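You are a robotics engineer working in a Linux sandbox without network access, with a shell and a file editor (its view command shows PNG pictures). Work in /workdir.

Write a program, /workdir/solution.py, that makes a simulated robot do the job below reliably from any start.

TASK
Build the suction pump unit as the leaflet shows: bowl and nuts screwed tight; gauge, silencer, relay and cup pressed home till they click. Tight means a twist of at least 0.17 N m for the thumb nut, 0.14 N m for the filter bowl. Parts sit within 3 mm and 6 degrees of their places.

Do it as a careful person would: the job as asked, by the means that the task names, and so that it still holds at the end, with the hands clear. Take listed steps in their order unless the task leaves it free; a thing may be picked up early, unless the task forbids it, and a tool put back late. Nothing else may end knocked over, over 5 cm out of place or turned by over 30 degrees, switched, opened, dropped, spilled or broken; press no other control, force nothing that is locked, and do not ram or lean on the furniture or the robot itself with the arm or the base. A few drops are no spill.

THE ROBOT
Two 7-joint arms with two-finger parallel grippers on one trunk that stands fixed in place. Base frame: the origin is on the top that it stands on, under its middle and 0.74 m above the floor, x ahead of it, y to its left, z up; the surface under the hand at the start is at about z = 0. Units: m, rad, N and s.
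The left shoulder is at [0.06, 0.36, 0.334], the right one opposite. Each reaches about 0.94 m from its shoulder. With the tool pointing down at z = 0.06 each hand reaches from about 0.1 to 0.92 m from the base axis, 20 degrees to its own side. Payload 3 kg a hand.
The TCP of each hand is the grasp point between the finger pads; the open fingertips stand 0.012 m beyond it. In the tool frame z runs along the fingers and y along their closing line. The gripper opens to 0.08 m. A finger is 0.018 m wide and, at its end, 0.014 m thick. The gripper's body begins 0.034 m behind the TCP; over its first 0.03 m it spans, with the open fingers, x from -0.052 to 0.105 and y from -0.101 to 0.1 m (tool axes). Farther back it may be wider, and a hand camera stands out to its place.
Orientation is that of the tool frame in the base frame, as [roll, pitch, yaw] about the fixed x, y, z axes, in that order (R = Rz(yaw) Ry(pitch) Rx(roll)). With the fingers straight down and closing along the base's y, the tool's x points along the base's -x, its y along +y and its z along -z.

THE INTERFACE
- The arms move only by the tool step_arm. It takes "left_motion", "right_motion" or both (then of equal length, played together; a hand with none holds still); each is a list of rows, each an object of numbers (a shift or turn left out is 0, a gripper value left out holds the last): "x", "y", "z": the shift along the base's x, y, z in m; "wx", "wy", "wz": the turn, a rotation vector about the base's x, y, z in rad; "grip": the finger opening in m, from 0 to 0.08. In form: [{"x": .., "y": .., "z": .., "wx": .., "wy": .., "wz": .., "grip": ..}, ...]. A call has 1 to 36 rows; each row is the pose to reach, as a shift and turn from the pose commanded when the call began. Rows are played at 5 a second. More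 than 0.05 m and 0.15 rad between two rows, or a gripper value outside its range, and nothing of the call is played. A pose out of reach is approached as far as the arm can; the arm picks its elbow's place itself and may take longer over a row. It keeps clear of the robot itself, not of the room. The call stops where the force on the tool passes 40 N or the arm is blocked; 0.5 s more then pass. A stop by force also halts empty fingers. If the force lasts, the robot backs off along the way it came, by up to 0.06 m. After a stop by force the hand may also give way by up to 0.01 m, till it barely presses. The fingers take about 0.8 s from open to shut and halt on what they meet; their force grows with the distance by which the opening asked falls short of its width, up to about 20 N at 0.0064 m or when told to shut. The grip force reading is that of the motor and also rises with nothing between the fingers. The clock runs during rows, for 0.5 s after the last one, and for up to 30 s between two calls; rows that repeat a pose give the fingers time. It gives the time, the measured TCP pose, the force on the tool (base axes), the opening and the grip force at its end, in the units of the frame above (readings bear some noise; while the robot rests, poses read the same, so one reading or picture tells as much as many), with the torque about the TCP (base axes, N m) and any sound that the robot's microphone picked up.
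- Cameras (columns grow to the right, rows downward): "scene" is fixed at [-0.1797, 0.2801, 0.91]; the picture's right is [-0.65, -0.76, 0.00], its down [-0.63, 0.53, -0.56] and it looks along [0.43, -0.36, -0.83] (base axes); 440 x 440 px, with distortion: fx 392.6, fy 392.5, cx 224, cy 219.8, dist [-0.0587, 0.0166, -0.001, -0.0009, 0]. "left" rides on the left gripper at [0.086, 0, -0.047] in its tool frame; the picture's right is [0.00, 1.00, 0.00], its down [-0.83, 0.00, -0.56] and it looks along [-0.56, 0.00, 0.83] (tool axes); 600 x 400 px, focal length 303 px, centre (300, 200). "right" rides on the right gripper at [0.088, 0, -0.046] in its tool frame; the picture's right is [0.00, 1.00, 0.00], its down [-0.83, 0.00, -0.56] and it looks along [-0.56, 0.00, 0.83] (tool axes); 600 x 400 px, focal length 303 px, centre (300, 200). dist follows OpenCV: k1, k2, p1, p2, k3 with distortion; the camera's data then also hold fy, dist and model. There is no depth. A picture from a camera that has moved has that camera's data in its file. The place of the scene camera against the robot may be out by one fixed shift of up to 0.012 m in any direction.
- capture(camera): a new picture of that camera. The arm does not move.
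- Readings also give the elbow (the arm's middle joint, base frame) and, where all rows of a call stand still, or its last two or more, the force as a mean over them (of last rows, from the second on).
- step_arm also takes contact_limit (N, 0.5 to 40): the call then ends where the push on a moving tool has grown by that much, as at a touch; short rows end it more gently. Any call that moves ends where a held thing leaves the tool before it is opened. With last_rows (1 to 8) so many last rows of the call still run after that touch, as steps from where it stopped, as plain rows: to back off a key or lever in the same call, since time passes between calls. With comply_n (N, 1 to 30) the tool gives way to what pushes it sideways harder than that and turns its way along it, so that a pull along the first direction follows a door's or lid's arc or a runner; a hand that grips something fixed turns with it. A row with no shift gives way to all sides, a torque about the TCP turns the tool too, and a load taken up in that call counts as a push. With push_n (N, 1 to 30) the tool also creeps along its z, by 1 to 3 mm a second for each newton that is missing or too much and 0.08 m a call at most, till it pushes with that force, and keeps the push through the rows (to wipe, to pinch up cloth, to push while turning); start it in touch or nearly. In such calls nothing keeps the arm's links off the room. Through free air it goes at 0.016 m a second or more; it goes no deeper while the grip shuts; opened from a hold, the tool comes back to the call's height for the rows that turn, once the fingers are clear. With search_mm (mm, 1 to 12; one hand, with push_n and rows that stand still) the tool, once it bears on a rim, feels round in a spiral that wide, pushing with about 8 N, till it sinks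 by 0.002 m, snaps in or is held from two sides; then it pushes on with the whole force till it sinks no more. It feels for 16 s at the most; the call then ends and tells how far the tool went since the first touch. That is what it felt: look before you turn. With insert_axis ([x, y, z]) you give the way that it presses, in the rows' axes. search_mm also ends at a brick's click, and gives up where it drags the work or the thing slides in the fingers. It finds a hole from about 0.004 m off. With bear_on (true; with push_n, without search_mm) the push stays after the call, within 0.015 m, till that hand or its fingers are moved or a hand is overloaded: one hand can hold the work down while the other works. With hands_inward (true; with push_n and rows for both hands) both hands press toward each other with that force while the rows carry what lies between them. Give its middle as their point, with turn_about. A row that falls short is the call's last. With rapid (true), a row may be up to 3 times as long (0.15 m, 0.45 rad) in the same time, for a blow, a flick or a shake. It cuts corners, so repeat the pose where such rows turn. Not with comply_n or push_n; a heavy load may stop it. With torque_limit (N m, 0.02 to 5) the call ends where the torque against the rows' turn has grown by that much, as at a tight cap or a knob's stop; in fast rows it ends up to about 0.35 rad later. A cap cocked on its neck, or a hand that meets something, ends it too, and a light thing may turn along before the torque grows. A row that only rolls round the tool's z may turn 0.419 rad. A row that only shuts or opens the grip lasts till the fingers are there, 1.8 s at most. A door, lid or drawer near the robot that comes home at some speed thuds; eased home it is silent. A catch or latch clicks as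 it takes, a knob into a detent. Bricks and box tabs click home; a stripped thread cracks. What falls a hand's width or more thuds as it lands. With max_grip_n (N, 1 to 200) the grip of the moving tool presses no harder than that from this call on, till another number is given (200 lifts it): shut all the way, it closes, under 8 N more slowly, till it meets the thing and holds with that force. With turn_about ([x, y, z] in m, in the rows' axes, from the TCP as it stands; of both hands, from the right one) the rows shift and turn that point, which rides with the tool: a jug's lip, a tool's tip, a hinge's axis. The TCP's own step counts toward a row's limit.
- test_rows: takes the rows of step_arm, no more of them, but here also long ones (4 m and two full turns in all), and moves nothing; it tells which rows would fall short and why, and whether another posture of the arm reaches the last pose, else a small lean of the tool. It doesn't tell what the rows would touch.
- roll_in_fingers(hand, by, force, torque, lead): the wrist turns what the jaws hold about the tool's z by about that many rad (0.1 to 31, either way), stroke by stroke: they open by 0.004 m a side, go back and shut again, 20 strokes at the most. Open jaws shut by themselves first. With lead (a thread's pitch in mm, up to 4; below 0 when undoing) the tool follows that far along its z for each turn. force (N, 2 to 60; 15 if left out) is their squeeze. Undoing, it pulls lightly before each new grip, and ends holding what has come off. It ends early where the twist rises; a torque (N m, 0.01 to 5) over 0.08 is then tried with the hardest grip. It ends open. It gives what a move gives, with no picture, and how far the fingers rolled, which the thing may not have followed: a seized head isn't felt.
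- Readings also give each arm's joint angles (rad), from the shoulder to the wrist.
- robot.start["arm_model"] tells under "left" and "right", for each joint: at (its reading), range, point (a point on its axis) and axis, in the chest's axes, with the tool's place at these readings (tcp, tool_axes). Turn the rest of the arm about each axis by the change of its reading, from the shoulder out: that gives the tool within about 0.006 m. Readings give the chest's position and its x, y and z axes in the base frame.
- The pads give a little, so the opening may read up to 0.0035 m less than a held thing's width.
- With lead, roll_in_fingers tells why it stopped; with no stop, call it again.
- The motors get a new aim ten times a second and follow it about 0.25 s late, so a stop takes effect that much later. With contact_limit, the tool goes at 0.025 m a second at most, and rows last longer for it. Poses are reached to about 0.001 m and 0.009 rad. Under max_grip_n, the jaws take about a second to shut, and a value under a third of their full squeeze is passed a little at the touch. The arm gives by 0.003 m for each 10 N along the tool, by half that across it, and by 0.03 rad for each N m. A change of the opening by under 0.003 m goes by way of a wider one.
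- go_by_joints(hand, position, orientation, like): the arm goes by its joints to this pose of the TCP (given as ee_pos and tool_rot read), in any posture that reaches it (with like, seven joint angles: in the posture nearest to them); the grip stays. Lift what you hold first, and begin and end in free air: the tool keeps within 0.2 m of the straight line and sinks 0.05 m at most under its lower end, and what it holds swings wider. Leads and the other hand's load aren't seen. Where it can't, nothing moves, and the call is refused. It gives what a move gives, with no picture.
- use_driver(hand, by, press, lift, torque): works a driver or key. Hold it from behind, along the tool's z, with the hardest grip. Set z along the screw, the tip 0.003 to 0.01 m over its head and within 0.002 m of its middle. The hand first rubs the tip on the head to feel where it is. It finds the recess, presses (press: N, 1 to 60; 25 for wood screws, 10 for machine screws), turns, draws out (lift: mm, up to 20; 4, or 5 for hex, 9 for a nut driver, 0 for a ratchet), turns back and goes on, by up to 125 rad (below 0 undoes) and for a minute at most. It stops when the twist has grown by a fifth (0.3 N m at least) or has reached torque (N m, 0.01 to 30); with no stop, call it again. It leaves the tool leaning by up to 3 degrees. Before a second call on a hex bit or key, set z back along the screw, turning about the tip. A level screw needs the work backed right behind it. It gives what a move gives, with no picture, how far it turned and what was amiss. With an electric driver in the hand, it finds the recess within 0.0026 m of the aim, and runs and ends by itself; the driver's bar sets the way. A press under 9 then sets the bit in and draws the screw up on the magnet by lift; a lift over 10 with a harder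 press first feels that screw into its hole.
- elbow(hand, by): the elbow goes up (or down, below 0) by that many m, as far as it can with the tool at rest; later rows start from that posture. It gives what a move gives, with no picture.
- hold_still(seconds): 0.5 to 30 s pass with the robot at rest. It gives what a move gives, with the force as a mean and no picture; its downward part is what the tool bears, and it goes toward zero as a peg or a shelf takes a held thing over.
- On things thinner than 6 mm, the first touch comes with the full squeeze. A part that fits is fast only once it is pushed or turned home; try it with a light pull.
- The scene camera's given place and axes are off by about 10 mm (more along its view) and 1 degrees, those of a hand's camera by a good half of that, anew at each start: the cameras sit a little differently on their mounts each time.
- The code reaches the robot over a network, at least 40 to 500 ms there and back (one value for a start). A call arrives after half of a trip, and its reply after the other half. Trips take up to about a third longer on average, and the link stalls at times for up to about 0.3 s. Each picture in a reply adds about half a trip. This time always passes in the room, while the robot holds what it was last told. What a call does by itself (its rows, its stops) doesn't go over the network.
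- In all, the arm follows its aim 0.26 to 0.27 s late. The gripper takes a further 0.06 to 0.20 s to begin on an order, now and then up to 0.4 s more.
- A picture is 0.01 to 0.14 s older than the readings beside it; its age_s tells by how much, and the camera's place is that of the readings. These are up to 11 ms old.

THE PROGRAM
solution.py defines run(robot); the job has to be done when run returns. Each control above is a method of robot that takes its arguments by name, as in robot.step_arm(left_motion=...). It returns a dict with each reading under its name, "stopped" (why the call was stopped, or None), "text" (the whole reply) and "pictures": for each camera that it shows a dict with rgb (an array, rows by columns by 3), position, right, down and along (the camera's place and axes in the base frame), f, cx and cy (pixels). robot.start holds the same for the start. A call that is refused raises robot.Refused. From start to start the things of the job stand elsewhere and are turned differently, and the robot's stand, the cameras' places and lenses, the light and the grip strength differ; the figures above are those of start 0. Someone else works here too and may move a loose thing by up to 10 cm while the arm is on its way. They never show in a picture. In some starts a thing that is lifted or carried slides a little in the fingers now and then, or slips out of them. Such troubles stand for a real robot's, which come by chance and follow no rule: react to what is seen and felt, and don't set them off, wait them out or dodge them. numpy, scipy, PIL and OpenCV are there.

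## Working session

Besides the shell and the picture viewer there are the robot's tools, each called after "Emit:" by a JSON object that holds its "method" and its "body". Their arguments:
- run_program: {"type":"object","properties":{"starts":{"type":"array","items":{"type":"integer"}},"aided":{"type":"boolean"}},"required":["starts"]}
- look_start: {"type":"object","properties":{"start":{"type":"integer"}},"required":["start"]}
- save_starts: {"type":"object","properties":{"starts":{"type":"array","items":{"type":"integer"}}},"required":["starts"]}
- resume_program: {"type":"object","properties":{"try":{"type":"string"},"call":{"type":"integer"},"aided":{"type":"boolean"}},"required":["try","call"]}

Start 0 reads:
clock: 0.0
left_ee_pos: [0.4929, 0.16, 0.3524]
left_tool_rot: [3.141, 0.0, 3.141]
left_force: [0.0, 0.3, -0.7]
left_wrist_torque: [0.06, 0.02, 0.01]
left_opening: 0.0799
left_grasp_force: 0.0
left_joint angles: [0.297, -0.229, 0.129, 2.269, 0.033, 1.1, 0.408]
left_elbow: [0.0663, 0.3449, 0.6597]
right_ee_pos: [0.525, -0.2667, 0.3075]
right_tool_rot: [-3.142, 0.0, 3.141]
right_force: [0.0, 0.1, 0.3]
right_wrist_torque: [0.02, -0.02, -0.04]
right_opening: 0.0801
right_grasp_force: 0.1
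right_joint angles: [0.087, -0.192, 0.108, 2.353, 0.024, 0.981, 0.178]
right_elbow: [0.081, -0.3487, 0.6583]
chest position: [0.0, -0.0001, 0.334]
chest axes: [[1.0, 0.0004, 0.0], [-0.0004, 1.0, 0.0], [0.0, 0.0, 1.0]]
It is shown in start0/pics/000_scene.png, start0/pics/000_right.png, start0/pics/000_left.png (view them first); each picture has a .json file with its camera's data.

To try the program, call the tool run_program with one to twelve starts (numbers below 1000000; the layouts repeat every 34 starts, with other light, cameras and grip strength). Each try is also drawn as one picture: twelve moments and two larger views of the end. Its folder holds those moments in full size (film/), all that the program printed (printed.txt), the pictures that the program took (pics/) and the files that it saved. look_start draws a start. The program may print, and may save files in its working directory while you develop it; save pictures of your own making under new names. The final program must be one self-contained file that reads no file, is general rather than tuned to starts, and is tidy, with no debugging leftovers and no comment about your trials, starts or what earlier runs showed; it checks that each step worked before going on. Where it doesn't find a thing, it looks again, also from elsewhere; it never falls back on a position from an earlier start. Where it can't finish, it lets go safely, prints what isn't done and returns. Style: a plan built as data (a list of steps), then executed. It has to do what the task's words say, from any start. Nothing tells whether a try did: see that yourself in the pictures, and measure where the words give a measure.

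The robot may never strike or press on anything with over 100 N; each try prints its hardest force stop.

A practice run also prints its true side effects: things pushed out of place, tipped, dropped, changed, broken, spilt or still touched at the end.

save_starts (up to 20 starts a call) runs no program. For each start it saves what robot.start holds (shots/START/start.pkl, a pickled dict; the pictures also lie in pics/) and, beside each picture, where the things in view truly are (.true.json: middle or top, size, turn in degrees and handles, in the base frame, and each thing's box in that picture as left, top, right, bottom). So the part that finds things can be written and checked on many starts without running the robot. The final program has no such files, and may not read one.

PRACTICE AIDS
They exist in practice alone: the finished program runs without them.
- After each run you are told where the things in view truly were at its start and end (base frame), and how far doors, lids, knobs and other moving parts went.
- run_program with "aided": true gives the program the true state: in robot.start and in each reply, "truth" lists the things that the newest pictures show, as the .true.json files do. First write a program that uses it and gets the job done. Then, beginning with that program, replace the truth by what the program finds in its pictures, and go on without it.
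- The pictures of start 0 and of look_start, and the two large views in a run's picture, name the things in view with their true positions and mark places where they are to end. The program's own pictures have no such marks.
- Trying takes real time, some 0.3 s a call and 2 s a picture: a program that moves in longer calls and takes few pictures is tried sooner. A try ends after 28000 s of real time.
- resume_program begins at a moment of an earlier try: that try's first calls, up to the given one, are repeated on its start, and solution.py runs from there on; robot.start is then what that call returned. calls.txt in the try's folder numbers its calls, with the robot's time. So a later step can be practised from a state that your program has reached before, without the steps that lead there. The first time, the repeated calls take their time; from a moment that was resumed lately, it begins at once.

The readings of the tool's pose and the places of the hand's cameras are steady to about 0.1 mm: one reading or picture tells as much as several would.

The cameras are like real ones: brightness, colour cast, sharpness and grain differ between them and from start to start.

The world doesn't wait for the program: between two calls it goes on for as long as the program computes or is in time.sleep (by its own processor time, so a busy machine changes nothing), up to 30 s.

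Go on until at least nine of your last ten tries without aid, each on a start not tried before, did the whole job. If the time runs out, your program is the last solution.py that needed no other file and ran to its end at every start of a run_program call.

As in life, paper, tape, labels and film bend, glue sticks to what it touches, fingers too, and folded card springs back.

```bash
cd /workdir; ls -laR . | head -50; cat start0/pics/*.json; nproc; free -g; python -V
```

```text
.:
total 16
drwxr-xr-x  4 agent agent 4096 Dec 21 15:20 .
drwxr-xr-x 22 root  root  4096 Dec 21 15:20 ..
drwxr-xr-x  2 agent agent 4096 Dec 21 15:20 pics
drwxr-xr-x  3 agent agent 4096 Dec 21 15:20 start0

./pics:
total 8
drwxr-xr-x 2 agent agent 4096 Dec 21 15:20 .
drwxr-xr-x 4 agent agent 4096 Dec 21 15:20 ..

./start0:
total 12
drwxr-xr-x 3 agent agent 4096 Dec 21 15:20 .
drwxr-xr-x 4 agent agent 4096 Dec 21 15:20 ..
drwxr-xr-x 2 agent agent 4096 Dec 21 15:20 pics

./start0/pics:
total 868
drwxr-xr-x 2 agent agent   4096 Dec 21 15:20 .
drwxr-xr-x 3 agent agent   4096 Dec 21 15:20 ..
-rw-r--r-- 1 agent agent    195 Jan  1  1970 000_left.json
-rw-r--r-- 1 agent agent 285911 Jan  1  1970 000_left.png
-rw-r--r-- 1 agent agent    198 Jan  1  1970 000_right.json
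-rw-r--r-- 1 agent agent 301614 Jan  1  1970 000_right.png
-rw-r--r-- 1 agent agent    276 Jan  1  1970 000_scene.json
-rw-r--r-- 1 agent agent 274570 Jan  1  1970 000_scene.png
{"position": [0.4079, 0.16, 0.4002], "right": [-0.0018, 1.0, -0.0018], "down": [0.8266, 0.0024, 0.5629], "along": [0.5629, -0.0005, -0.8266], "f": 302.7, "cx": 300.0, "cy": 200.0, "age_s": 0.052}{"position": [0.4379, -0.2659, 0.3534], "right": [-0.0021, 1.0, -0.0015], "down": [0.8266, 0.0026, 0.5627], "along": [0.5627, -0.0001, -0.8266], "f": 302.7, "cx": 300.0, "cy": 200.0, "age_s": 0.055}{"position": [-0.1797, 0.2801, 0.91], "right": [-0.6452, -0.764, 0.0], "down": [-0.6318, 0.5336, -0.5623], "along": [0.4296, -0.3628, -0.8269], "f": 392.6, "cx": 224.0, "cy": 219.8, "fy": 392.5, "dist": [-0.0587, 0.0166, -0.001, -0.0009, 0], "model": "radial", "age_s": 0.074}2
               total        used        free      shared  buff/cache   available
Mem:               3           0           3           0           0           3
Swap:              0           0           0
Python 3.13.15
```

View /workdir/start0/pics/000_scene.png

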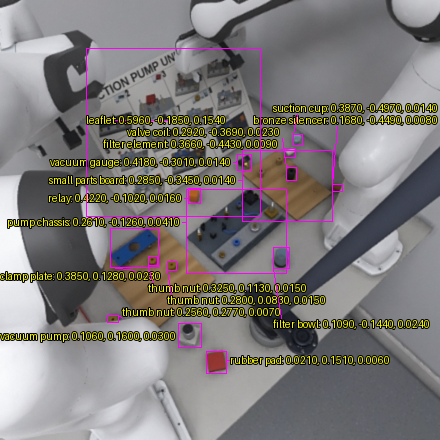

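View /workdir/start0/pics/000_right.png

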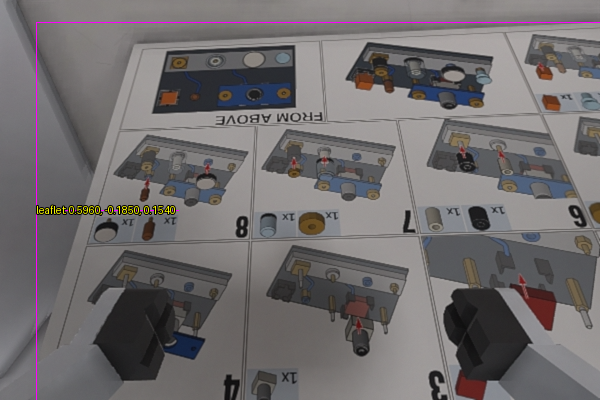

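View /workdir/start0/pics/000_left.png

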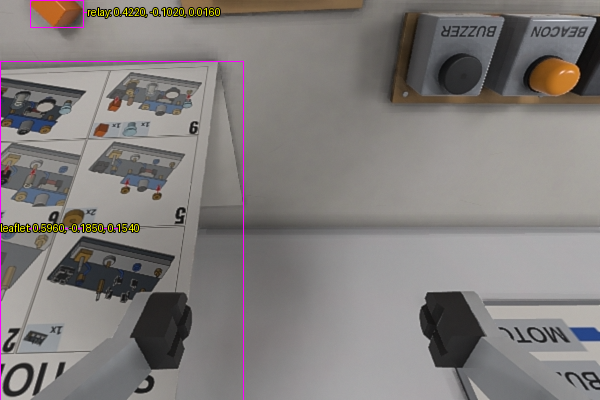

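Emit:
{"method": "save_starts", "body": {"starts": [0,1,2,3,4,5,6,7,8,9,10,11,12,13,14,15,16,17,18,19]}}

```text
shots/0: start.pkl, pics/000_scene.true.json, pics/000_right.true.json, pics/000_left.true.json
shots/1: start.pkl, pics/000_scene.true.json, pics/000_right.true.json, pics/000_left.true.json
shots/2: start.pkl, pics/000_scene.true.json, pics/000_right.true.json, pics/000_left.true.json
shots/3: start.pkl, pics/000_scene.true.json, pics/000_right.true.json, pics/000_left.true.json
shots/4: start.pkl, pics/000_scene.true.json, pics/000_right.true.json, pics/000_left.true.json
shots/5: start.pkl, pics/000_scene.true.json, pics/000_right.true.json, pics/000_left.true.json
shots/6: start.pkl, pics/000_scene.true.json, pics/000_right.true.json, pics/000_left.true.json
shots/7: start.pkl, pics/000_scene.true.json, pics/000_right.true.json, pics/000_left.true.json
shots/8: start.pkl, pics/000_scene.true.json, pics/000_right.true.json, pics/000_left.true.json
shots/9: start.pkl, pics/000_scene.true.json, pics/000_right.true.json, pics/000_left.true.json
shots/10: start.pkl, pics/000_scene.true.json, pics/000_right.true.json, pics/000_left.true.json
shots/11: start.pkl, pics/000_scene.true.json, pics/000_right.true.json, pics/000_left.true.json
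shots/12: start.pkl, pics/000_scene.true.json, pics/000_right.true.json, pics/000_left.true.json
shots/13: start.pkl, pics/000_scene.true.json, pics/000_right.true.json, pics/000_left.true.json
shots/14: start.pkl, pics/000_scene.true.json, pics/000_right.true.json, pics/000_left.true.json
shots/15: start.pkl, pics/000_scene.true.json, pics/000_right.true.json, pics/000_left.true.json
shots/16: start.pkl, pics/000_scene.true.json, pics/000_right.true.json, pics/000_left.true.json
shots/17: start.pkl, pics/000_scene.true.json, pics/000_right.true.json, pics/000_left.true.json
shots/18: start.pkl, pics/000_scene.true.json, pics/000_right.true.json, pics/000_left.true.json
shots/19: start.pkl, pics/000_scene.true.json, pics/000_right.true.json, pics/000_left.true.json
```

Emit:
{"method": "look_start", "body": {"start": 1}}

```text
clock: 0.0
left_ee_pos: [0.4847, 0.0204, 0.3498]
left_tool_rot: [3.141, 0.0, -3.141]
left_force: [-0.8, 0.4, -0.7]
left_wrist_torque: [-0.03, 0.01, 0.01]
left_opening: 0.08
left_grasp_force: 0.1
left_joint angles: [0.595, -0.024, 0.079, 2.053, 0.002, 1.114, 0.672]
left_elbow: [0.1195, 0.3139, 0.6515]
right_ee_pos: [0.5732, -0.3603, 0.2408]
right_tool_rot: [-3.141, 0.0, 3.142]
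right_force: [0.2, -0.7, 1.1]
right_wrist_torque: [-0.05, 0.01, -0.02]
right_opening: 0.08
right_grasp_force: 0.0
right_joint angles: [0.024, 0.016, -0.024, 2.304, 0.0, 0.822, 0.0]
right_elbow: [0.1463, -0.3611, 0.6466]
chest position: [0.0002, 0.0001, 0.3342]
chest axes: [[1.0, 0.0, 0.0], [0.0, 1.0, 0.0], [0.0, 0.0, 1.0]]
pictures: runs/002_start1/pics/000_scene.png, runs/002_start1/pics/000_right.png, runs/002_start1/pics/000_left.png
```

```bash
cd /workdir; ls shots/0/pics; cat shots/0/pics/000_scene.true.json; echo; cat shots/0/pics/000_left.true.json; python -c "
import pickle
d=pickle.load(open('shots/0/start.pkl','rb'))
for k,v in d.items():
    if k!='pictures': print(k,':',v)
"; pip list 2>/dev/null; which gcc g++ cc
```

```text
000_left.json
000_left.png
000_left.true.json
000_right.json
000_right.png
000_right.true.json
000_scene.json
000_scene.png
000_scene.true.json
{"time_s": 0.0, "things": [{"name": "pump chassis", "centre": [0.261, -0.126, 0.041], "size": [0.24, 0.15, 0.082], "yaw": -86.0, "tilt": 0, "foot_top_z": [0.0, 0.082], "box": [186, 189, 286, 273]}, {"name": "rubber pad", "centre": [0.021, 0.151, 0.006], "size": [0.04, 0.04, 0.012], "yaw": 150.0, "tilt": 0, "foot_top_z": [0.0, 0.012], "box": [206, 351, 226, 373]}, {"name": "vacuum pump", "centre": [0.106, 0.16, 0.03], "size": [0.04, 0.04, 0.06], "yaw": -146.0, "tilt": 0, "foot_top_z": [0.0, 0.06], "box": [178, 323, 201, 347]}, {"name": "clamp plate", "centre": [0.385, 0.128, 0.023], "size": [0.124, 0.046, 0.005], "yaw": -88.0, "tilt": 0, "foot_top_z": [0.02, 0.025], "box": [110, 228, 158, 267]}, {"name": "filter element", "centre": [0.366, -0.443, 0.009], "size": [0.019, 0.019, 0.03], "yaw": -2.0, "tilt": 90, "foot_top_z": [-0.004, 0.021], "box": [284, 148, 295, 157]}, {"name": "valve coil", "centre":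 [0.292, -0.369, 0.023], "size": [0.028, 0.028, 0.03], "yaw": 57.0, "tilt": 0, "foot_top_z": [0.008, 0.038], "box": [286, 167, 296, 180]}, {"name": "thumb nut", "centre": [0.325, 0.113, 0.015], "size": [0.024, 0.024, 0.013], "yaw": -98.0, "tilt": 0, "foot_top_z": [0.008, 0.021], "box": [148, 256, 157, 265]}, {"name": "thumb nut", "centre": [0.28, 0.083, 0.015], "size": [0.024, 0.024, 0.013], "yaw": 155.0, "tilt": 0, "foot_top_z": [0.008, 0.021], "box": [167, 261, 176, 270]}, {"name": "thumb nut", "centre": [0.256, 0.277, 0.007], "size": [0.024, 0.024, 0.013], "yaw": -77.0, "tilt": 0, "foot_top_z": [0.0, 0.013], "box": [107, 315, 118, 322]}, {"name": "filter bowl", "centre": [0.109, -0.144, 0.024], "size": [0.036, 0.035, 0.048], "yaw": -139.0, "tilt": 0, "foot_top_z": [0.0, 0.048], "box": [273, 247, 289, 268]}, {"name": "vacuum gauge", "centre": [0.418, -0.301, 0.014], "size": [0.042, 0.042, 0.041], "yaw": -41.0, "tilt": 54, "foot_top_z": [-0.021, 0.049], "box": [237, 154, 251, 170]}, {"name": "bronze silencer", "centre": [0.168, -0.449, 0.008], "size": [0.016, 0.016, 0.044], "yaw": 123.0, "tilt": 90, "foot_top_z": [-0.003, 0.019], "box": [332, 184, 342, 191]}, {"name": "relay", "centre": [0.422, -0.102, 0.016], "size": [0.026, 0.026, 0.032], "yaw": 37.0, "tilt": 0, "foot_top_z": [0.0, 0.032], "box": [188, 188, 200, 203]}, {"name": "suction cup", "centre": [0.387, -0.497, 0.014], "size": [0.026, 0.025, 0.028], "yaw": -135.0, "tilt": 0, "foot_top_z": [0.0, 0.028], "box": [293, 134, 302, 145]}, {"name": "leaflet", "centre": [0.596, -0.185, 0.154], "size": [0.5, 0.218, 0.309], "yaw": -88.0, "tilt": 0, "foot_top_z": [0.0, 0.309], "box": [86, 48, 260, 216]}, {"name": "small parts board", "centre": [0.285, -0.345, 0.014], "size": [0.15, 0.23, 0.028], "yaw": -90.0, "tilt": 0, "foot_top_z":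 [0.0, 0.028], "box": [242, 150, 332, 221]}]}
{"time_s": 0.0, "things": [{"name": "pump chassis", "centre": [0.261, -0.126, 0.041], "size": [0.24, 0.15, 0.082], "yaw": -86.0, "tilt": 0, "foot_top_z": [0.0, 0.082]}, {"name": "rubber pad", "centre": [0.021, 0.151, 0.006], "size": [0.04, 0.04, 0.012], "yaw": 150.0, "tilt": 0, "foot_top_z": [0.0, 0.012]}, {"name": "vacuum pump", "centre": [0.106, 0.16, 0.03], "size": [0.04, 0.04, 0.06], "yaw": -146.0, "tilt": 0, "foot_top_z": [0.0, 0.06]}, {"name": "clamp plate", "centre": [0.385, 0.128, 0.023], "size": [0.124, 0.046, 0.005], "yaw": -88.0, "tilt": 0, "foot_top_z": [0.02, 0.025]}, {"name": "filter element", "centre": [0.366, -0.443, 0.009], "size": [0.019, 0.019, 0.03], "yaw": -2.0, "tilt": 90, "foot_top_z": [-0.004, 0.021]}, {"name": "valve coil", "centre": [0.292, -0.369, 0.023], "size": [0.028, 0.028, 0.03], "yaw": 57.0, "tilt": 0, "foot_top_z": [0.008, 0.038]}, {"name": "thumb nut", "centre": [0.325, 0.113, 0.015], "size": [0.024, 0.024, 0.013], "yaw": -98.0, "tilt": 0, "foot_top_z": [0.008, 0.021]}, {"name": "thumb nut", "centre": [0.28, 0.083, 0.015], "size": [0.024, 0.024, 0.013], "yaw": 155.0, "tilt": 0, "foot_top_z": [0.008, 0.021]}, {"name": "thumb nut", "centre": [0.256, 0.277, 0.007], "size": [0.024, 0.024, 0.013], "yaw": -77.0, "tilt": 0, "foot_top_z": [0.0, 0.013]}, {"name": "filter bowl", "centre": [0.109, -0.144, 0.024], "size": [0.036, 0.035, 0.048], "yaw": -139.0, "tilt": 0, "foot_top_z": [0.0, 0.048]}, {"name": "vacuum gauge", "centre": [0.418, -0.301, 0.014], "size": [0.042, 0.042, 0.041], "yaw": -41.0, "tilt": 54, "foot_top_z": [-0.021, 0.049]}, {"name": "bronze silencer", "centre": [0.168, -0.449, 0.008], "size": [0.016, 0.016, 0.044], "yaw": 123.0, "tilt": 90, "foot_top_z": [-0.003, 0.019]}, {"name": "relay",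 "centre": [0.422, -0.102, 0.016], "size": [0.026, 0.026, 0.032], "yaw": 37.0, "tilt": 0, "foot_top_z": [0.0, 0.032], "box": [30, 0, 83, 27]}, {"name": "suction cup", "centre": [0.387, -0.497, 0.014], "size": [0.026, 0.025, 0.028], "yaw": -135.0, "tilt": 0, "foot_top_z": [0.0, 0.028]}, {"name": "leaflet", "centre": [0.596, -0.185, 0.154], "size": [0.5, 0.218, 0.309], "yaw": -88.0, "tilt": 0, "foot_top_z": [0.0, 0.309], "box": [0, 61, 243, 400]}, {"name": "small parts board", "centre": [0.285, -0.345, 0.014], "size": [0.15, 0.23, 0.028], "yaw": -90.0, "tilt": 0, "foot_top_z": [0.0, 0.028]}]}stopped : None
text : clock: 0.0
left_ee_pos: [0.4929, 0.16, 0.3524]
left_tool_rot: [3.141, 0.0, 3.141]
left_force: [0.0, 0.3, -0.7]
left_wrist_torque: [0.06, 0.02, 0.01]
left_opening: 0.0799
left_grasp_force: 0.0
left_joint angles: [0.297, -0.229, 0.129, 2.269, 0.033, 1.1, 0.408]
left_elbow: [0.0663, 0.3449, 0.6597]
right_ee_pos: [0.525, -0.2667, 0.3075]
right_tool_rot: [-3.142, 0.0, 3.141]
right_force: [0.0, 0.1, 0.3]
right_wrist_torque: [0.02, -0.02, -0.04]
right_opening: 0.0801
right_grasp_force: 0.1
right_joint angles: [0.087, -0.192, 0.108, 2.353, 0.024, 0.981, 0.178]
right_elbow: [0.081, -0.3487, 0.6583]
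chest position: [0.0, -0.0001, 0.334]
chest axes: [[1.0, 0.0004, 0.0], [-0.0004, 1.0, 0.0], [0.0, 0.0, 1.0]]
clock : 0.0
left_ee_pos : [0.4929, 0.16, 0.3524]
left_tool_rot : [3.141, 0.0, 3.141]
left_force : [0.0, 0.3, -0.7]
left_wrist_torque : [0.06, 0.02, 0.01]
left_opening : 0.0799
left_grasp_force : 0.0
left_joint angles : [0.297, -0.229, 0.129, 2.269, 0.033, 1.1, 0.408]
left_elbow : [0.0663, 0.3449, 0.6597]
right_ee_pos : [0.525, -0.2667, 0.3075]
right_tool_rot : [-3.142, 0.0, 3.141]
right_force : [0.0, 0.1, 0.3]
right_wrist_torque : [0.02, -0.02, -0.04]
right_opening : 0.0801
right_grasp_force : 0.1
right_joint angles : [0.087, -0.192, 0.108, 2.353, 0.024, 0.981, 0.178]
right_elbow : [0.081, -0.3487, 0.6583]
chest position : [0.0, -0.0001, 0.334]
chest axes : [[1.0, 0.0004, 0.0], [-0.0004, 1.0, 0.0], [0.0, 0.0, 1.0]]
arm_model : {'left': {'at': [0.29653, -0.22829, 0.12915, 2.26893, 0.03264, 1.09938, 0.40771], 'range': [[-2.86234, 2.86234], [-1.72788, 1.72788], [-2.86234, 2.86234], [0.10472, 3.03687], [-2.86234, 2.86234], [-0.57596, 3.12414], [-3.64774, 2.07694]], 'point': [[0.06, 0.36, 0.0], [0.06, 0.36, 0.0], [-0.0084, 0.3809, 0.3078], [0.0647, 0.3475, 0.3264], [0.4121, 0.1946, 0.2254], [0.4121, 0.1946, 0.2254], [0.4929, 0.1597, 0.1184]], 'axis': [[0.0, 0.0, -1.0], [0.2922, 0.9564, 0.0], [0.2165, -0.0661, -0.974], [0.4097, 0.9118, 0.0291], [-0.818, 0.353, 0.4542], [0.3963, 0.9181, 0.0001], [-0.0001, 0.0, 1.0]], 'slides': [False, False, False, False, False, False, False], 'tcp': [0.4929, 0.1597, 0.0184], 'tool_axes': [[-1.0, -0.0003, -0.0001], [-0.0003, 1.0, 0.0], [0.0001, 0.0, -1.0]]}, 'right': {'at': [0.08674, -0.19199, 0.10804, 2.35201, 0.02478, 0.9807, 0.17872], 'range': [[-2.86234, 2.86234], [-1.72788, 1.72788], [-2.86234, 2.86234], [0.10472, 3.03687], [-2.86234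, 2.86234], [-0.57596, 3.12414], [-3.64774, 2.07694]], 'point': [[0.06, -0.36, 0.0], [0.06, -0.36, 0.0], [0.0, -0.3652, 0.3102], [0.0794, -0.3494, 0.3259], [0.4381, -0.2824, 0.1807], [0.4381, -0.2824, 0.1807], [0.5247, -0.2667, 0.0737]], 'axis': [[0.0, 0.0, 1.0], [-0.0866, 0.9962, 0.0], [-0.19, -0.0165, 0.9816], [-0.1917, 0.9812, -0.0206], [0.8175, 0.148, -0.5566], [-0.1782, 0.984, 0.0], [-0.0001, 0.0, -1.0]], 'slides': [False, False, False, False, False, False, False], 'tcp': [0.5247, -0.2667, -0.0263], 'tool_axes': [[-1.0, -0.0004, 0.0001], [-0.0004, 1.0, 0.0], [-0.0001, 0.0, -1.0]]}}which: no gcc in (/usr/local/sbin:/usr/local/bin:/usr/sbin:/usr/bin:/sbin:/bin)
which: no g++ in (/usr/local/sbin:/usr/local/bin:/usr/sbin:/usr/bin:/sbin:/bin)
which: no cc in (/usr/local/sbin:/usr/local/bin:/usr/sbin:/usr/bin:/sbin:/bin)
```

View /workdir/runs/002_start1/pics/000_scene.png

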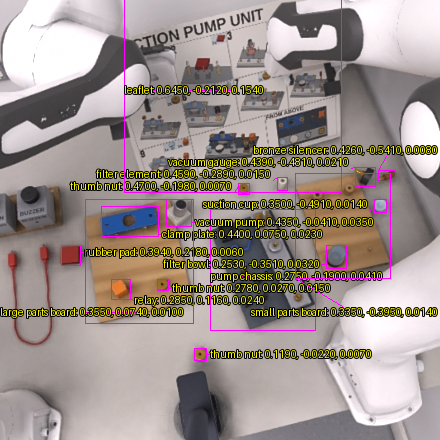

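Emit:
{"method": "save_starts", "body": {"starts": [20,21,22,23,24,25,26,27,28,29,30,31,32,33,34,35,68,69]}}

```text
shots/20: start.pkl, pics/000_scene.true.json, pics/000_right.true.json, pics/000_left.true.json
shots/21: start.pkl, pics/000_scene.true.json, pics/000_right.true.json, pics/000_left.true.json
shots/22: start.pkl, pics/000_scene.true.json, pics/000_right.true.json, pics/000_left.true.json
shots/23: start.pkl, pics/000_scene.true.json, pics/000_right.true.json, pics/000_left.true.json
shots/24: start.pkl, pics/000_scene.true.json, pics/000_right.true.json, pics/000_left.true.json
shots/25: start.pkl, pics/000_scene.true.json, pics/000_right.true.json, pics/000_left.true.json
shots/26: start.pkl, pics/000_scene.true.json, pics/000_right.true.json, pics/000_left.true.json
shots/27: start.pkl, pics/000_scene.true.json, pics/000_right.true.json, pics/000_left.true.json
shots/28: start.pkl, pics/000_scene.true.json, pics/000_right.true.json, pics/000_left.true.json
shots/29: start.pkl, pics/000_scene.true.json, pics/000_right.true.json, pics/000_left.true.json
shots/30: start.pkl, pics/000_scene.true.json, pics/000_right.true.json, pics/000_left.true.json
shots/31: start.pkl, pics/000_scene.true.json, pics/000_right.true.json, pics/000_left.true.json
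shots/32: start.pkl, pics/000_scene.true.json, pics/000_right.true.json, pics/000_left.true.json
shots/33: start.pkl, pics/000_scene.true.json, pics/000_right.true.json, pics/000_left.true.json
shots/34: start.pkl, pics/000_scene.true.json, pics/000_right.true.json, pics/000_left.true.json
shots/35: start.pkl, pics/000_scene.true.json, pics/000_right.true.json, pics/000_left.true.json
shots/68: start.pkl, pics/000_scene.true.json, pics/000_right.true.json, pics/000_left.true.json
shots/69: start.pkl, pics/000_scene.true.json, pics/000_right.true.json, pics/000_left.true.json
```

```bash
cd /workdir; python -c "
import sys
import importlib.metadata as m
print([(d.name,d.version) for d in m.distributions()])
"; python - <<'E'
import cv2,numpy as np
for k in range(3):
    ims=[cv2.imread(f'shots/{i}/pics/000_scene.png') for i in range(k*6,k*6+6)]
    print([i.shape for i in ims])
    cv2.imwrite(f'pics/m{k}.png',np.vstack([np.hstack(ims[:3]),np.hstack(ims[3:])]))
E
```

```text
[('opencv-python-headless', '4.12.0.88'), ('PyOpenGL', '3.1.10'), ('scipy', '1.16.1'), ('pillow', '12.3.0'), ('fsspec', '2024.12.0'), ('numpy', '2.3.5'), ('absl-py', '2.2.2'), ('glfw', '2.10.0'), ('mujoco', '3.10.0'), ('etils', '1.12.0'), ('typing_extensions', '4.15.0'), ('importlib_resources', '6.4.4'), ('zipp', '3.21.0')]
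[(440, 440, 3), (440, 440, 3), (440, 440, 3), (440, 440, 3), (440, 440, 3), (440, 440, 3)]
[(440, 440, 3), (440, 440, 3), (440, 440, 3), (440, 440, 3), (440, 440, 3), (440, 440, 3)]
[(440, 440, 3), (440, 440, 3), (440, 440, 3), (440, 440, 3), (440, 440, 3), (440, 440, 3)]
```

View /workdir/pics/m0.png

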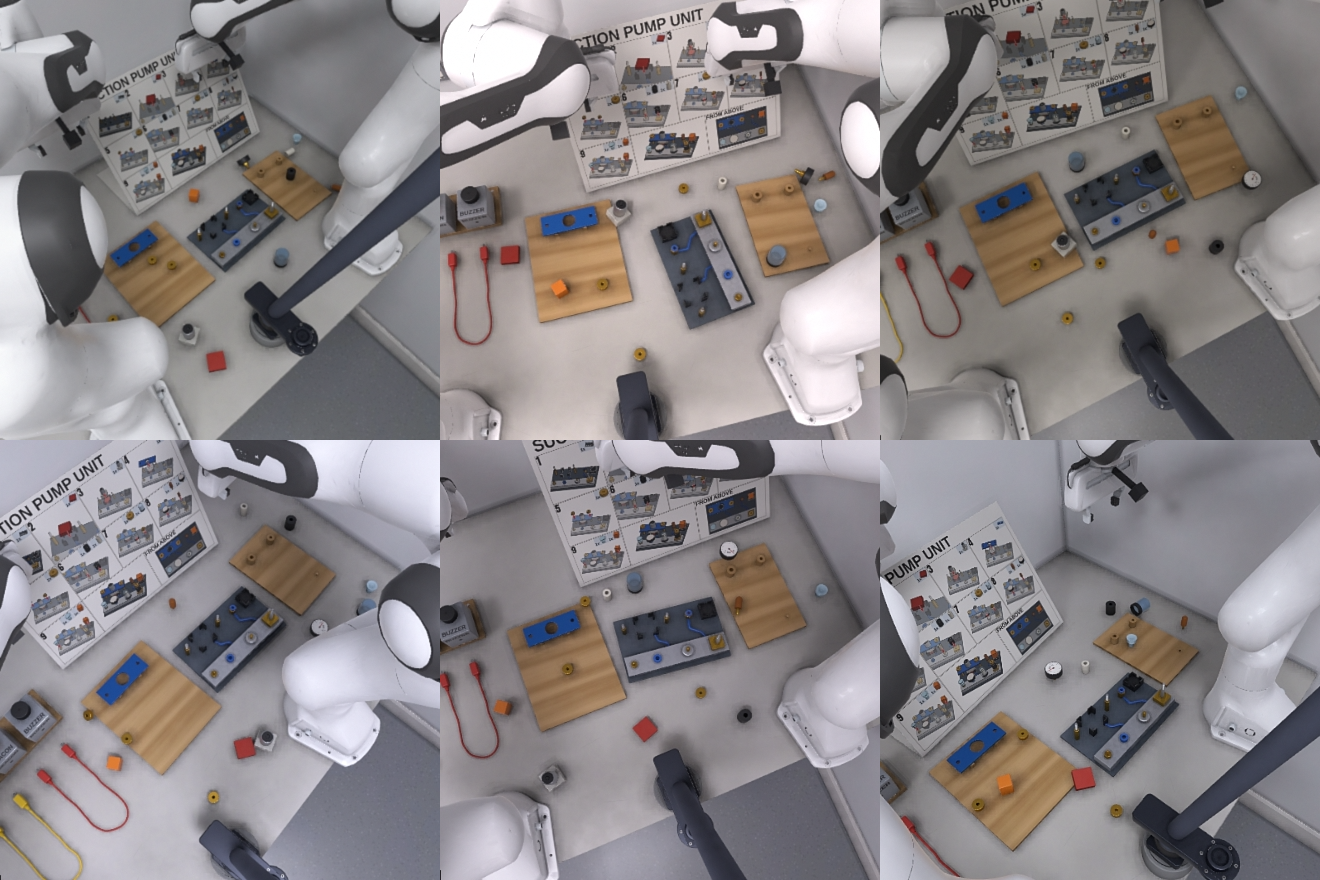

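View /workdir/pics/m1.png

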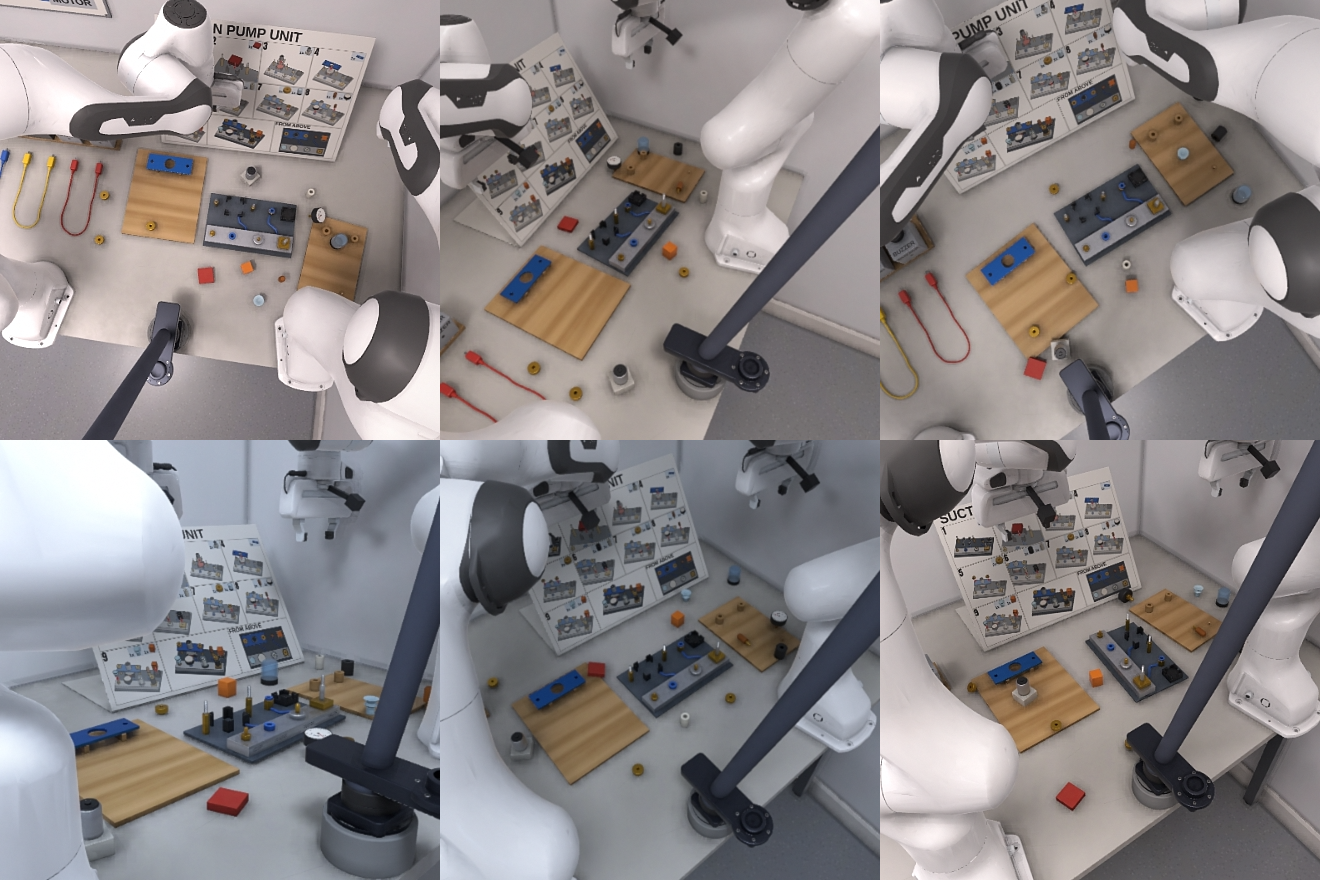

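```bash
cd /workdir; cat > truth.py <<'E'
import json,pickle,numpy as np
def truth(i):
    return json.load(open(f'/workdir/shots/{i}/pics/000_scene.true.json'))['things']
def start(i):
    return pickle.load(open(f'/workdir/shots/{i}/start.pkl','rb'))
E
python - <<'E'
from truth import *
import collections
D=collections.defaultdict(list)
for i in range(34):
    for t in truth(i): D[t['name']].append((i,t))
for n,l in D.items():
    c=np.array([t['centre'] for _,t in l])
    print(n,len(l),c.min(0),c.max(0),set(tuple(t['size']) for _,t in l))
    print('   tilt,z',sorted(collections.Counter((t['tilt'],t['centre'][2]) for _,t in l).items()))
    if 'chassis' in n or 'leaflet' in n or 'board' in n or 'clamp' in n: print([ (t['yaw']) for _,t in l])
for i in (0,34,68,1,35,69):
    print(i,[(t['name'],t['centre'],t['yaw']) for t in truth(i)][:3])
E
```

```text
pump chassis 34 [ 0.243 -0.57   0.041] [ 0.341 -0.115  0.041] {(0.24, 0.15, 0.082)}
   tilt,z [((0, 0.041), 34)]
[-86.0, 8.0, -89.0, -94.0, -97.0, -91.0, -90.0, -95.0, -93.0, -87.0, -90.0, 175.0, -91.0, -90.0, -90.0, -90.0, -86.0, -90.0, -86.0, -90.0, -92.0, -90.0, -93.0, -90.0, -88.0, -88.0, 166.0, -95.0, -90.0, -85.0, -150.0, -90.0, -90.0, -94.0]
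rubber pad 33 [ 0.021 -0.207  0.006] [0.464 0.286 0.014] {(0.04, 0.04, 0.012)}
   tilt,z [((0, 0.006), 19), ((0, 0.014), 6), ((10, 0.011), 1), ((12, 0.012), 1), ((14, 0.013), 1), ((15, 0.013), 1), ((16, 0.012), 2), ((16, 0.014), 1), ((19, 0.014), 1)]
vacuum pump 33 [ 0.013 -0.328  0.03 ] [0.481 0.238 0.038] {(0.04, 0.04, 0.06)}
   tilt,z [((0, 0.03), 18), ((0, 0.038), 11), ((9, 0.034), 1), ((10, 0.034), 2), ((13, 0.035), 1)]
clamp plate 34 [ 0.342 -0.32   0.023] [0.447 0.13  0.023] {(0.124, 0.046, 0.005)}
   tilt,z [((0, 0.023), 34)]
[-88.0, -89.0, -90.0, -90.0, -90.0, -90.0, -90.0, -90.0, -85.0, -90.0, -90.0, -90.0, -90.0, -90.0, -90.0, -90.0, -91.0, -90.0, -90.0, -90.0, -90.0, -90.0, -90.0, -90.0, -90.0, -91.0, -90.0, -90.0, -90.0, -90.0, -88.0, -90.0, -88.0, -90.0]
filter element 33 [ 0.058 -0.921  0.009] [ 0.519 -0.016  0.023] {(0.019, 0.019, 0.03)}
   tilt,z [((0, 0.015), 27), ((0, 0.023), 4), ((90, 0.009), 2)]
valve coil 30 [ 0.084 -0.791  0.013] [ 0.492 -0.072  0.023] {(0.028, 0.028, 0.03)}
   tilt,z [((0, 0.015), 24), ((0, 0.023), 5), ((90, 0.013), 1)]
thumb nut 100 [ 0.004 -0.416  0.007] [0.554 0.277 0.015] {(0.024, 0.024, 0.013)}
   tilt,z [((0, 0.007), 60), ((0, 0.015), 35), ((42, 0.01), 1), ((48, 0.01), 1), ((50, 0.01), 1), ((55, 0.011), 1), ((90, 0.011), 1)]
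filter bowl 32 [ 0.1   -0.832  0.017] [ 0.468 -0.06   0.032] {(0.036, 0.035, 0.048)}
   tilt,z [((0, 0.024), 20), ((0, 0.032), 9), ((90, 0.017), 2), ((90, 0.018), 1)]
vacuum gauge 33 [ 0.163 -0.657  0.014] [ 0.497 -0.135  0.029] {(0.042, 0.042, 0.041)}
   tilt,z [((0, 0.021), 20), ((0, 0.029), 7), ((39, 0.018), 1), ((54, 0.014), 2), ((91, 0.021), 2), ((92, 0.021), 1)]
bronze silencer 31 [ 0.098 -0.768  0.008] [ 0.491 -0.135  0.022] {(0.016, 0.016, 0.044)}
   tilt,z [((0, 0.022), 19), ((90, 0.008), 2), ((90, 0.016), 10)]
relay 34 [ 0.08  -0.592  0.013] [0.49  0.289 0.024] {(0.026, 0.026, 0.032)}
   tilt,z [((0, 0.016), 26), ((0, 0.024), 4), ((18, 0.021), 1), ((19, 0.019), 1), ((20, 0.02), 1), ((90, 0.013), 1)]
suction cup 31 [ 0.111 -0.906  0.011] [ 0.542 -0.164  0.022] {(0.026, 0.025, 0.028)}
   tilt,z [((0, 0.014), 23), ((0, 0.022), 7), ((84, 0.011), 1)]
leaflet 30 [ 0.596 -0.438  0.154] [ 0.651 -0.041  0.154] {(0.5, 0.218, 0.309)}
   tilt,z [((0, 0.154), 30)]
[-88.0, -84.0, -97.0, -90.0, -84.0, -88.0, -88.0, -94.0, -93.0, -91.0, -92.0, -91.0, -90.0, -88.0, -84.0, -92.0, -88.0, -89.0, -94.0, -94.0, -91.0, -86.0, -92.0, -87.0, -93.0, -90.0, -89.0, -92.0, -89.0, -91.0]
small parts board 24 [ 0.204 -0.697  0.014] [ 0.381 -0.345  0.014] {(0.15, 0.23, 0.028)}
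   tilt,z [((0, 0.014), 24)]
[-90.0, -90.0, -95.0, -90.0, -90.0, -97.0, -90.0, -90.0, -91.0, -84.0, -91.0, -90.0, -90.0, -113.0, -90.0, -83.0, -90.0, -90.0, -90.0, -83.0, -91.0, -91.0, -90.0, -90.0]
large parts board 13 [ 0.295 -0.12   0.01 ] [0.362 0.083 0.01 ] {(0.2, 0.25, 0.02)}
   tilt,z [((0, 0.01), 13)]
[-89.0, -90.0, -90.0, -90.0, -90.0, -90.0, -90.0, -90.0, -90.0, -90.0, -90.0, -90.0, -88.0]
red plug 17 [ 0.36  -0.126  0.008] [0.41  0.346 0.008] {(0.016, 0.016, 0.05)}
   tilt,z [((90, 0.008), 17)]
yellow plug 1 [0.41  0.014 0.008] [0.41  0.014 0.008] {(0.016, 0.016, 0.05)}
   tilt,z [((90, 0.008), 1)]
0 [('pump chassis', [0.261, -0.126, 0.041], -86.0), ('rubber pad', [0.021, 0.151, 0.006], 150.0), ('vacuum pump', [0.106, 0.16, 0.03], -146.0)]
34 [('pump chassis', [0.261, -0.126, 0.041], -86.0), ('rubber pad', [0.021, 0.151, 0.006], 150.0), ('vacuum pump', [0.106, 0.16, 0.03], -146.0)]
68 [('pump chassis', [0.261, -0.126, 0.041], -86.0), ('rubber pad', [0.021, 0.151, 0.006], 150.0), ('vacuum pump', [0.106, 0.16, 0.03], -146.0)]
1 [('pump chassis', [0.275, -0.19, 0.041], 8.0), ('rubber pad', [0.394, 0.218, 0.006], 83.0), ('vacuum pump', [0.435, -0.041, 0.035], 118.0)]
35 [('pump chassis', [0.275, -0.19, 0.041], 8.0), ('rubber pad', [0.394, 0.218, 0.006], 83.0), ('vacuum pump', [0.435, -0.041, 0.035], 118.0)]
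69 [('pump chassis', [0.275, -0.19, 0.041], 8.0), ('rubber pad', [0.394, 0.218, 0.006], 83.0), ('vacuum pump', [0.435, -0.041, 0.035], 118.0)]
```

```bash
cd /workdir; cat > lib0.py <<'E'
import numpy as np, cv2, json, pickle
from scipy.spatial.transform import Rotation as Rot
def Rz(a): return Rot.from_euler('z',a).as_matrix()
def Ry(a): return Rot.from_euler('y',a).as_matrix()
def Rx(a): return Rot.from_euler('x',a).as_matrix()
DOWN=np.diag([-1.,1,-1])
class B:
    def __init__(s,robot):
        s.r=robot; s.last=robot.start; s.n=0
    def pose(s,h):
        return np.array(s.last[h+'_ee_pos']),Rot.from_euler('xyz',s.last[h+'_tool_rot']).as_matrix()
    def call(s,name,**k):
        r=getattr(s.r,name)(**k)
        if 'left_ee_pos' in r: s.last=r
        return r
    def move(s,h,p,R=None,grip=None,step=0.04,rstep=0.13,**k):
        p0,R0=s.pose(h)
        R=R0 if R is None else R
        d=np.array(p)-p0; w=Rot.from_matrix(R@R0.T).as_rotvec()
        n=max(1,int(np.ceil(max(np.linalg.norm(d)/step,np.linalg.norm(w)/rstep))))
        rows=[]
        for i in range(1,n+1):
            t=i/n
            row=dict(zip(['x','y','z','wx','wy','wz'],map(float,np.r_[d*t,w*t])))
            if grip is not None: row['grip']=grip
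            rows.append(row)
        r=s.call('step_arm',**{h+'_motion':rows},**k)
        if r['stopped']: print('STOP',r['stopped'])
        return r
    def snap(s,cam,name):
        r=s.r.capture(camera=cam)
        pic=r['pictures'][cam]
        pickle.dump(dict(pic=pic,state={k:v for k,v in s.last.items() if k!='pictures'},truth=r.get('truth')),open(name+'.pkl','wb'))
        cv2.imwrite(name+'.png',pic['rgb'][::-1,::-1,::-1])
        return r
E
cat lib0.py > solution.py; cat >> solution.py <<'E'
def run(robot):
    b=B(robot)
    print([a for a in dir(robot) if not a.startswith('_')])
    r=b.move('left',[0.4,0.3,0.35],DOWN)
    print(r['text']); print(r.keys(), r['pictures'].keys())
    R=Ry(-0.4)@DOWN
    b.move('right',[0.42,-0.2,0.33],R)
    r=b.snap('right','leaf_all'); print(r['text'], r.keys())
    for i,y in enumerate([-0.03,-0.14,-0.25,-0.36]):
        for j,(x,z) in enumerate([(0.52,0.28),(0.47,0.2),(0.43,0.13)]):
            b.move('right',[x,y,z],R)
            b.snap('right',f'leaf_{i}{j}')
        b.move('right',[0.45,y,0.25],R)
E
```

```text
(no output)
```

Emit:
{"method": "run_program", "body": {"starts": [0], "aided": true}}

```text
start 0: the program ran to its end; ended at 31 s after 31 calls; force stops 0; side effects: none; picture: runs/004_start0/film.png
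truly, at the start (base frame, m): pump chassis middle [0.261, -0.126, 0.041], turned -86.0 degrees; rubber pad middle [0.021, 0.151, 0.006], turned 150.0 degrees; vacuum pump middle [0.106, 0.16, 0.03], turned -146.0 degrees; clamp plate middle [0.385, 0.128, 0.023], turned -88.0 degrees; filter element middle [0.366, -0.443, 0.009], turned -2.0 degrees; valve coil middle [0.292, -0.369, 0.023], turned 57.0 degrees; thumb nut middle [0.325, 0.113, 0.015], turned -98.0 degrees; thumb nut middle [0.28, 0.083, 0.015], turned 155.0 degrees; thumb nut middle [0.256, 0.277, 0.007], turned -77.0 degrees; filter bowl middle [0.109, -0.144, 0.024], turned -139.0 degrees; vacuum gauge middle [0.418, -0.301, 0.014], turned -41.0 degrees; bronze silencer middle [0.168, -0.449, 0.008], turned 123.0 degrees; relay middle [0.422, -0.102, 0.016], turned 37.0 degrees; suction cup middle [0.387, -0.497, 0.014], turned -135.0 degrees; leaflet middle [0.596, -0.185, 0.154], turned -88.0 degrees; small parts board middle [0.285, -0.345, 0.014], turned -90.0 degrees
truly, at the end (base frame, m): pump chassis middle [0.261, -0.126, 0.041], turned -86.0 degrees; rubber pad middle [0.021, 0.151, 0.006], turned 150.0 degrees; vacuum pump middle [0.106, 0.16, 0.03], turned -146.0 degrees; clamp plate middle [0.385, 0.128, 0.023], turned -88.0 degrees; filter element middle [0.366, -0.443, 0.009], turned -2.0 degrees; valve coil middle [0.292, -0.369, 0.023], turned 57.0 degrees; thumb nut middle [0.325, 0.113, 0.015], turned -98.0 degrees; thumb nut middle [0.28, 0.083, 0.015], turned 155.0 degrees; filter bowl middle [0.109, -0.144, 0.024], turned -139.0 degrees; vacuum gauge middle [0.418, -0.301, 0.014], turned -41.0 degrees; bronze silencer middle [0.168, -0.449, 0.008], turned 123.0 degrees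; relay middle [0.422, -0.102, 0.016], turned 37.0 degrees; suction cup middle [0.387, -0.497, 0.014], turned -135.0 degrees; leaflet middle [0.596, -0.185, 0.154], turned -88.0 degrees; small parts board middle [0.285, -0.345, 0.014], turned -90.0 degrees; red plug middle [0.36, 0.324, 0.008], turned -90.0 degrees
['Refused', 'start']
clock: 1.8
left_ee_pos: [0.402, 0.2989, 0.3499]
left_tool_rot: [-3.14, 0.0, -3.14]
left_force: [-0.3, -0.1, -0.3]
left_wrist_torque: [-0.01, -0.01, 0.04]
left_opening: 0.0799
left_grasp_force: 0.1
left_joint angles: [0.204, -0.649, -0.024, 2.634, -0.016, 1.157, 0.192]
left_elbow: [-0.064, 0.3902, 0.6354]
right_ee_pos: [0.525, -0.2666, 0.3075]
right_tool_rot: [-3.142, 0.0, -3.14]
right_force: [0.0, -0.7, 0.6]
right_wrist_torque: [-0.01, -0.02, -0.01]
right_opening: 0.0801
right_grasp_force: 0.1
right_joint angles: [0.087, -0.192, 0.108, 2.351, 0.024, 0.981, 0.178]
right_elbow: [0.081, -0.3487, 0.6583]
left joints allow a turn about the tool's z of: [4.887, -2.793]
chest position: [0.0, -0.0001, 0.334]
chest axes: [[1.0, 0.0001, 0.0], [-0.0001, 1.0, 0.0], [0.0, 0.0, 1.0]]
dict_keys(['stopped', 'text', 'clock', 'left_ee_pos', 'left_tool_rot', 'left_force', 'left_wrist_torque', 'left_opening', 'left_grasp_force', 'left_joint angles', 'left_elbow', 'right_ee_pos', 'right_tool_rot', 'right_force', 'right_wrist_torque', 'right_opening', 'right_grasp_force', 'right_joint angles', 'right_elbow', "left joints allow a turn about the tool's z of", 'chest position', 'chest axes', 'truth', 'pictures']) dict_keys([])
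taken dict_keys(['stopped', 'text', 'taken', 'truth', 'pictures'])
```

```bash
cd /workdir/runs/004_start0; ls . pics film; cat calls.txt | head -20
```

```text
.:
calls.txt
film
film.png
leaf_00.pkl
leaf_00.png
leaf_01.pkl
leaf_01.png
leaf_02.pkl
leaf_02.png
leaf_10.pkl
leaf_10.png
leaf_11.pkl
leaf_11.png
leaf_12.pkl
leaf_12.png
leaf_20.pkl
leaf_20.png
leaf_21.pkl
leaf_21.png
leaf_22.pkl
leaf_22.png
leaf_30.pkl
leaf_30.png
leaf_31.pkl
leaf_31.png
leaf_32.pkl
leaf_32.png
leaf_all.pkl
leaf_all.png
pics
printed.txt
solution.py

film:
00_0s.png
01_6s.png
02_6s.png
03_11s.png
04_11s.png
05_17s.png
06_17s.png
07_24s.png
08_24s.png
09_31s.png
10_31s.png
11_31s.png

pics:
000_left.json
000_left.png
000_right.json
000_right.png
000_scene.json
000_scene.png
003_right.json
003_right.png
006_right.json
006_right.png
008_right.json
008_right.png
010_right.json
010_right.png
014_right.json
014_right.png
016_right.json
016_right.png
018_right.json
018_right.png
022_right.json
022_right.png
024_right.json
024_right.png
026_right.json
026_right.png
030_right.json
030_right.png
032_right.json
032_right.png
034_right.json
034_right.png
1 1.8 s step_arm
2 3.5 s step_arm
3 3.7 s capture
4 5.6 s step_arm
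5 5.8 s capture
6 7.2 s step_arm
7 7.3 s capture
8 8.7 s step_arm
9 8.9 s capture
10 10.8 s step_arm
11 12.4 s step_arm
12 12.5 s capture
13 14.0 s step_arm
14 14.1 s capture
15 15.3 s step_arm
16 15.5 s capture
17 17.1 s step_arm
18 18.6 s step_arm
19 18.8 s capture
20 20.1 s step_arm
```

View /workdir/runs/004_start0/film.png

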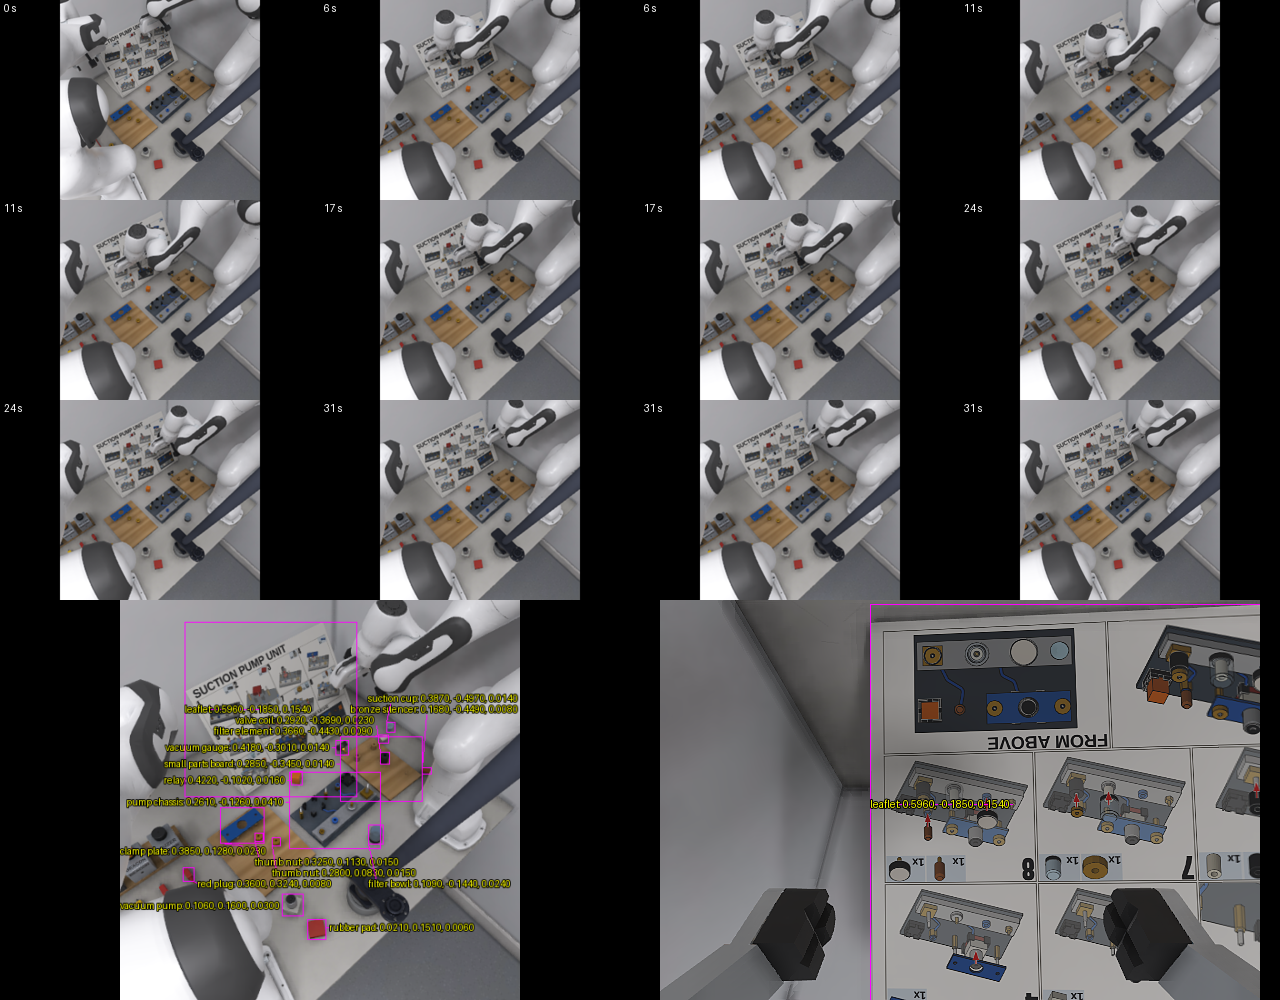

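```bash
cd /workdir/runs/004_start0; python - <<'E'
import cv2,numpy as np
def g(n): return cv2.resize(cv2.imread(n+'.png'),None,fx=1.5,fy=1.5,interpolation=cv2.INTER_CUBIC)
im=np.vstack([np.hstack([g('leaf_00'),g('leaf_20')]),np.hstack([g('leaf_01'),g('leaf_21')])])
cv2.imwrite('/workdir/pics/a.png',np.clip(im*1.5,0,255))
im=np.vstack([np.hstack([g('leaf_02'),g('leaf_22')])])
cv2.imwrite('/workdir/pics/b.png',np.clip(im*1.5,0,255))
E
```

```text
[ WARN:0@0.341] global loadsave.cpp:1063 imwrite_ Unsupported depth image for selected encoder is fallbacked to CV_8U.
```

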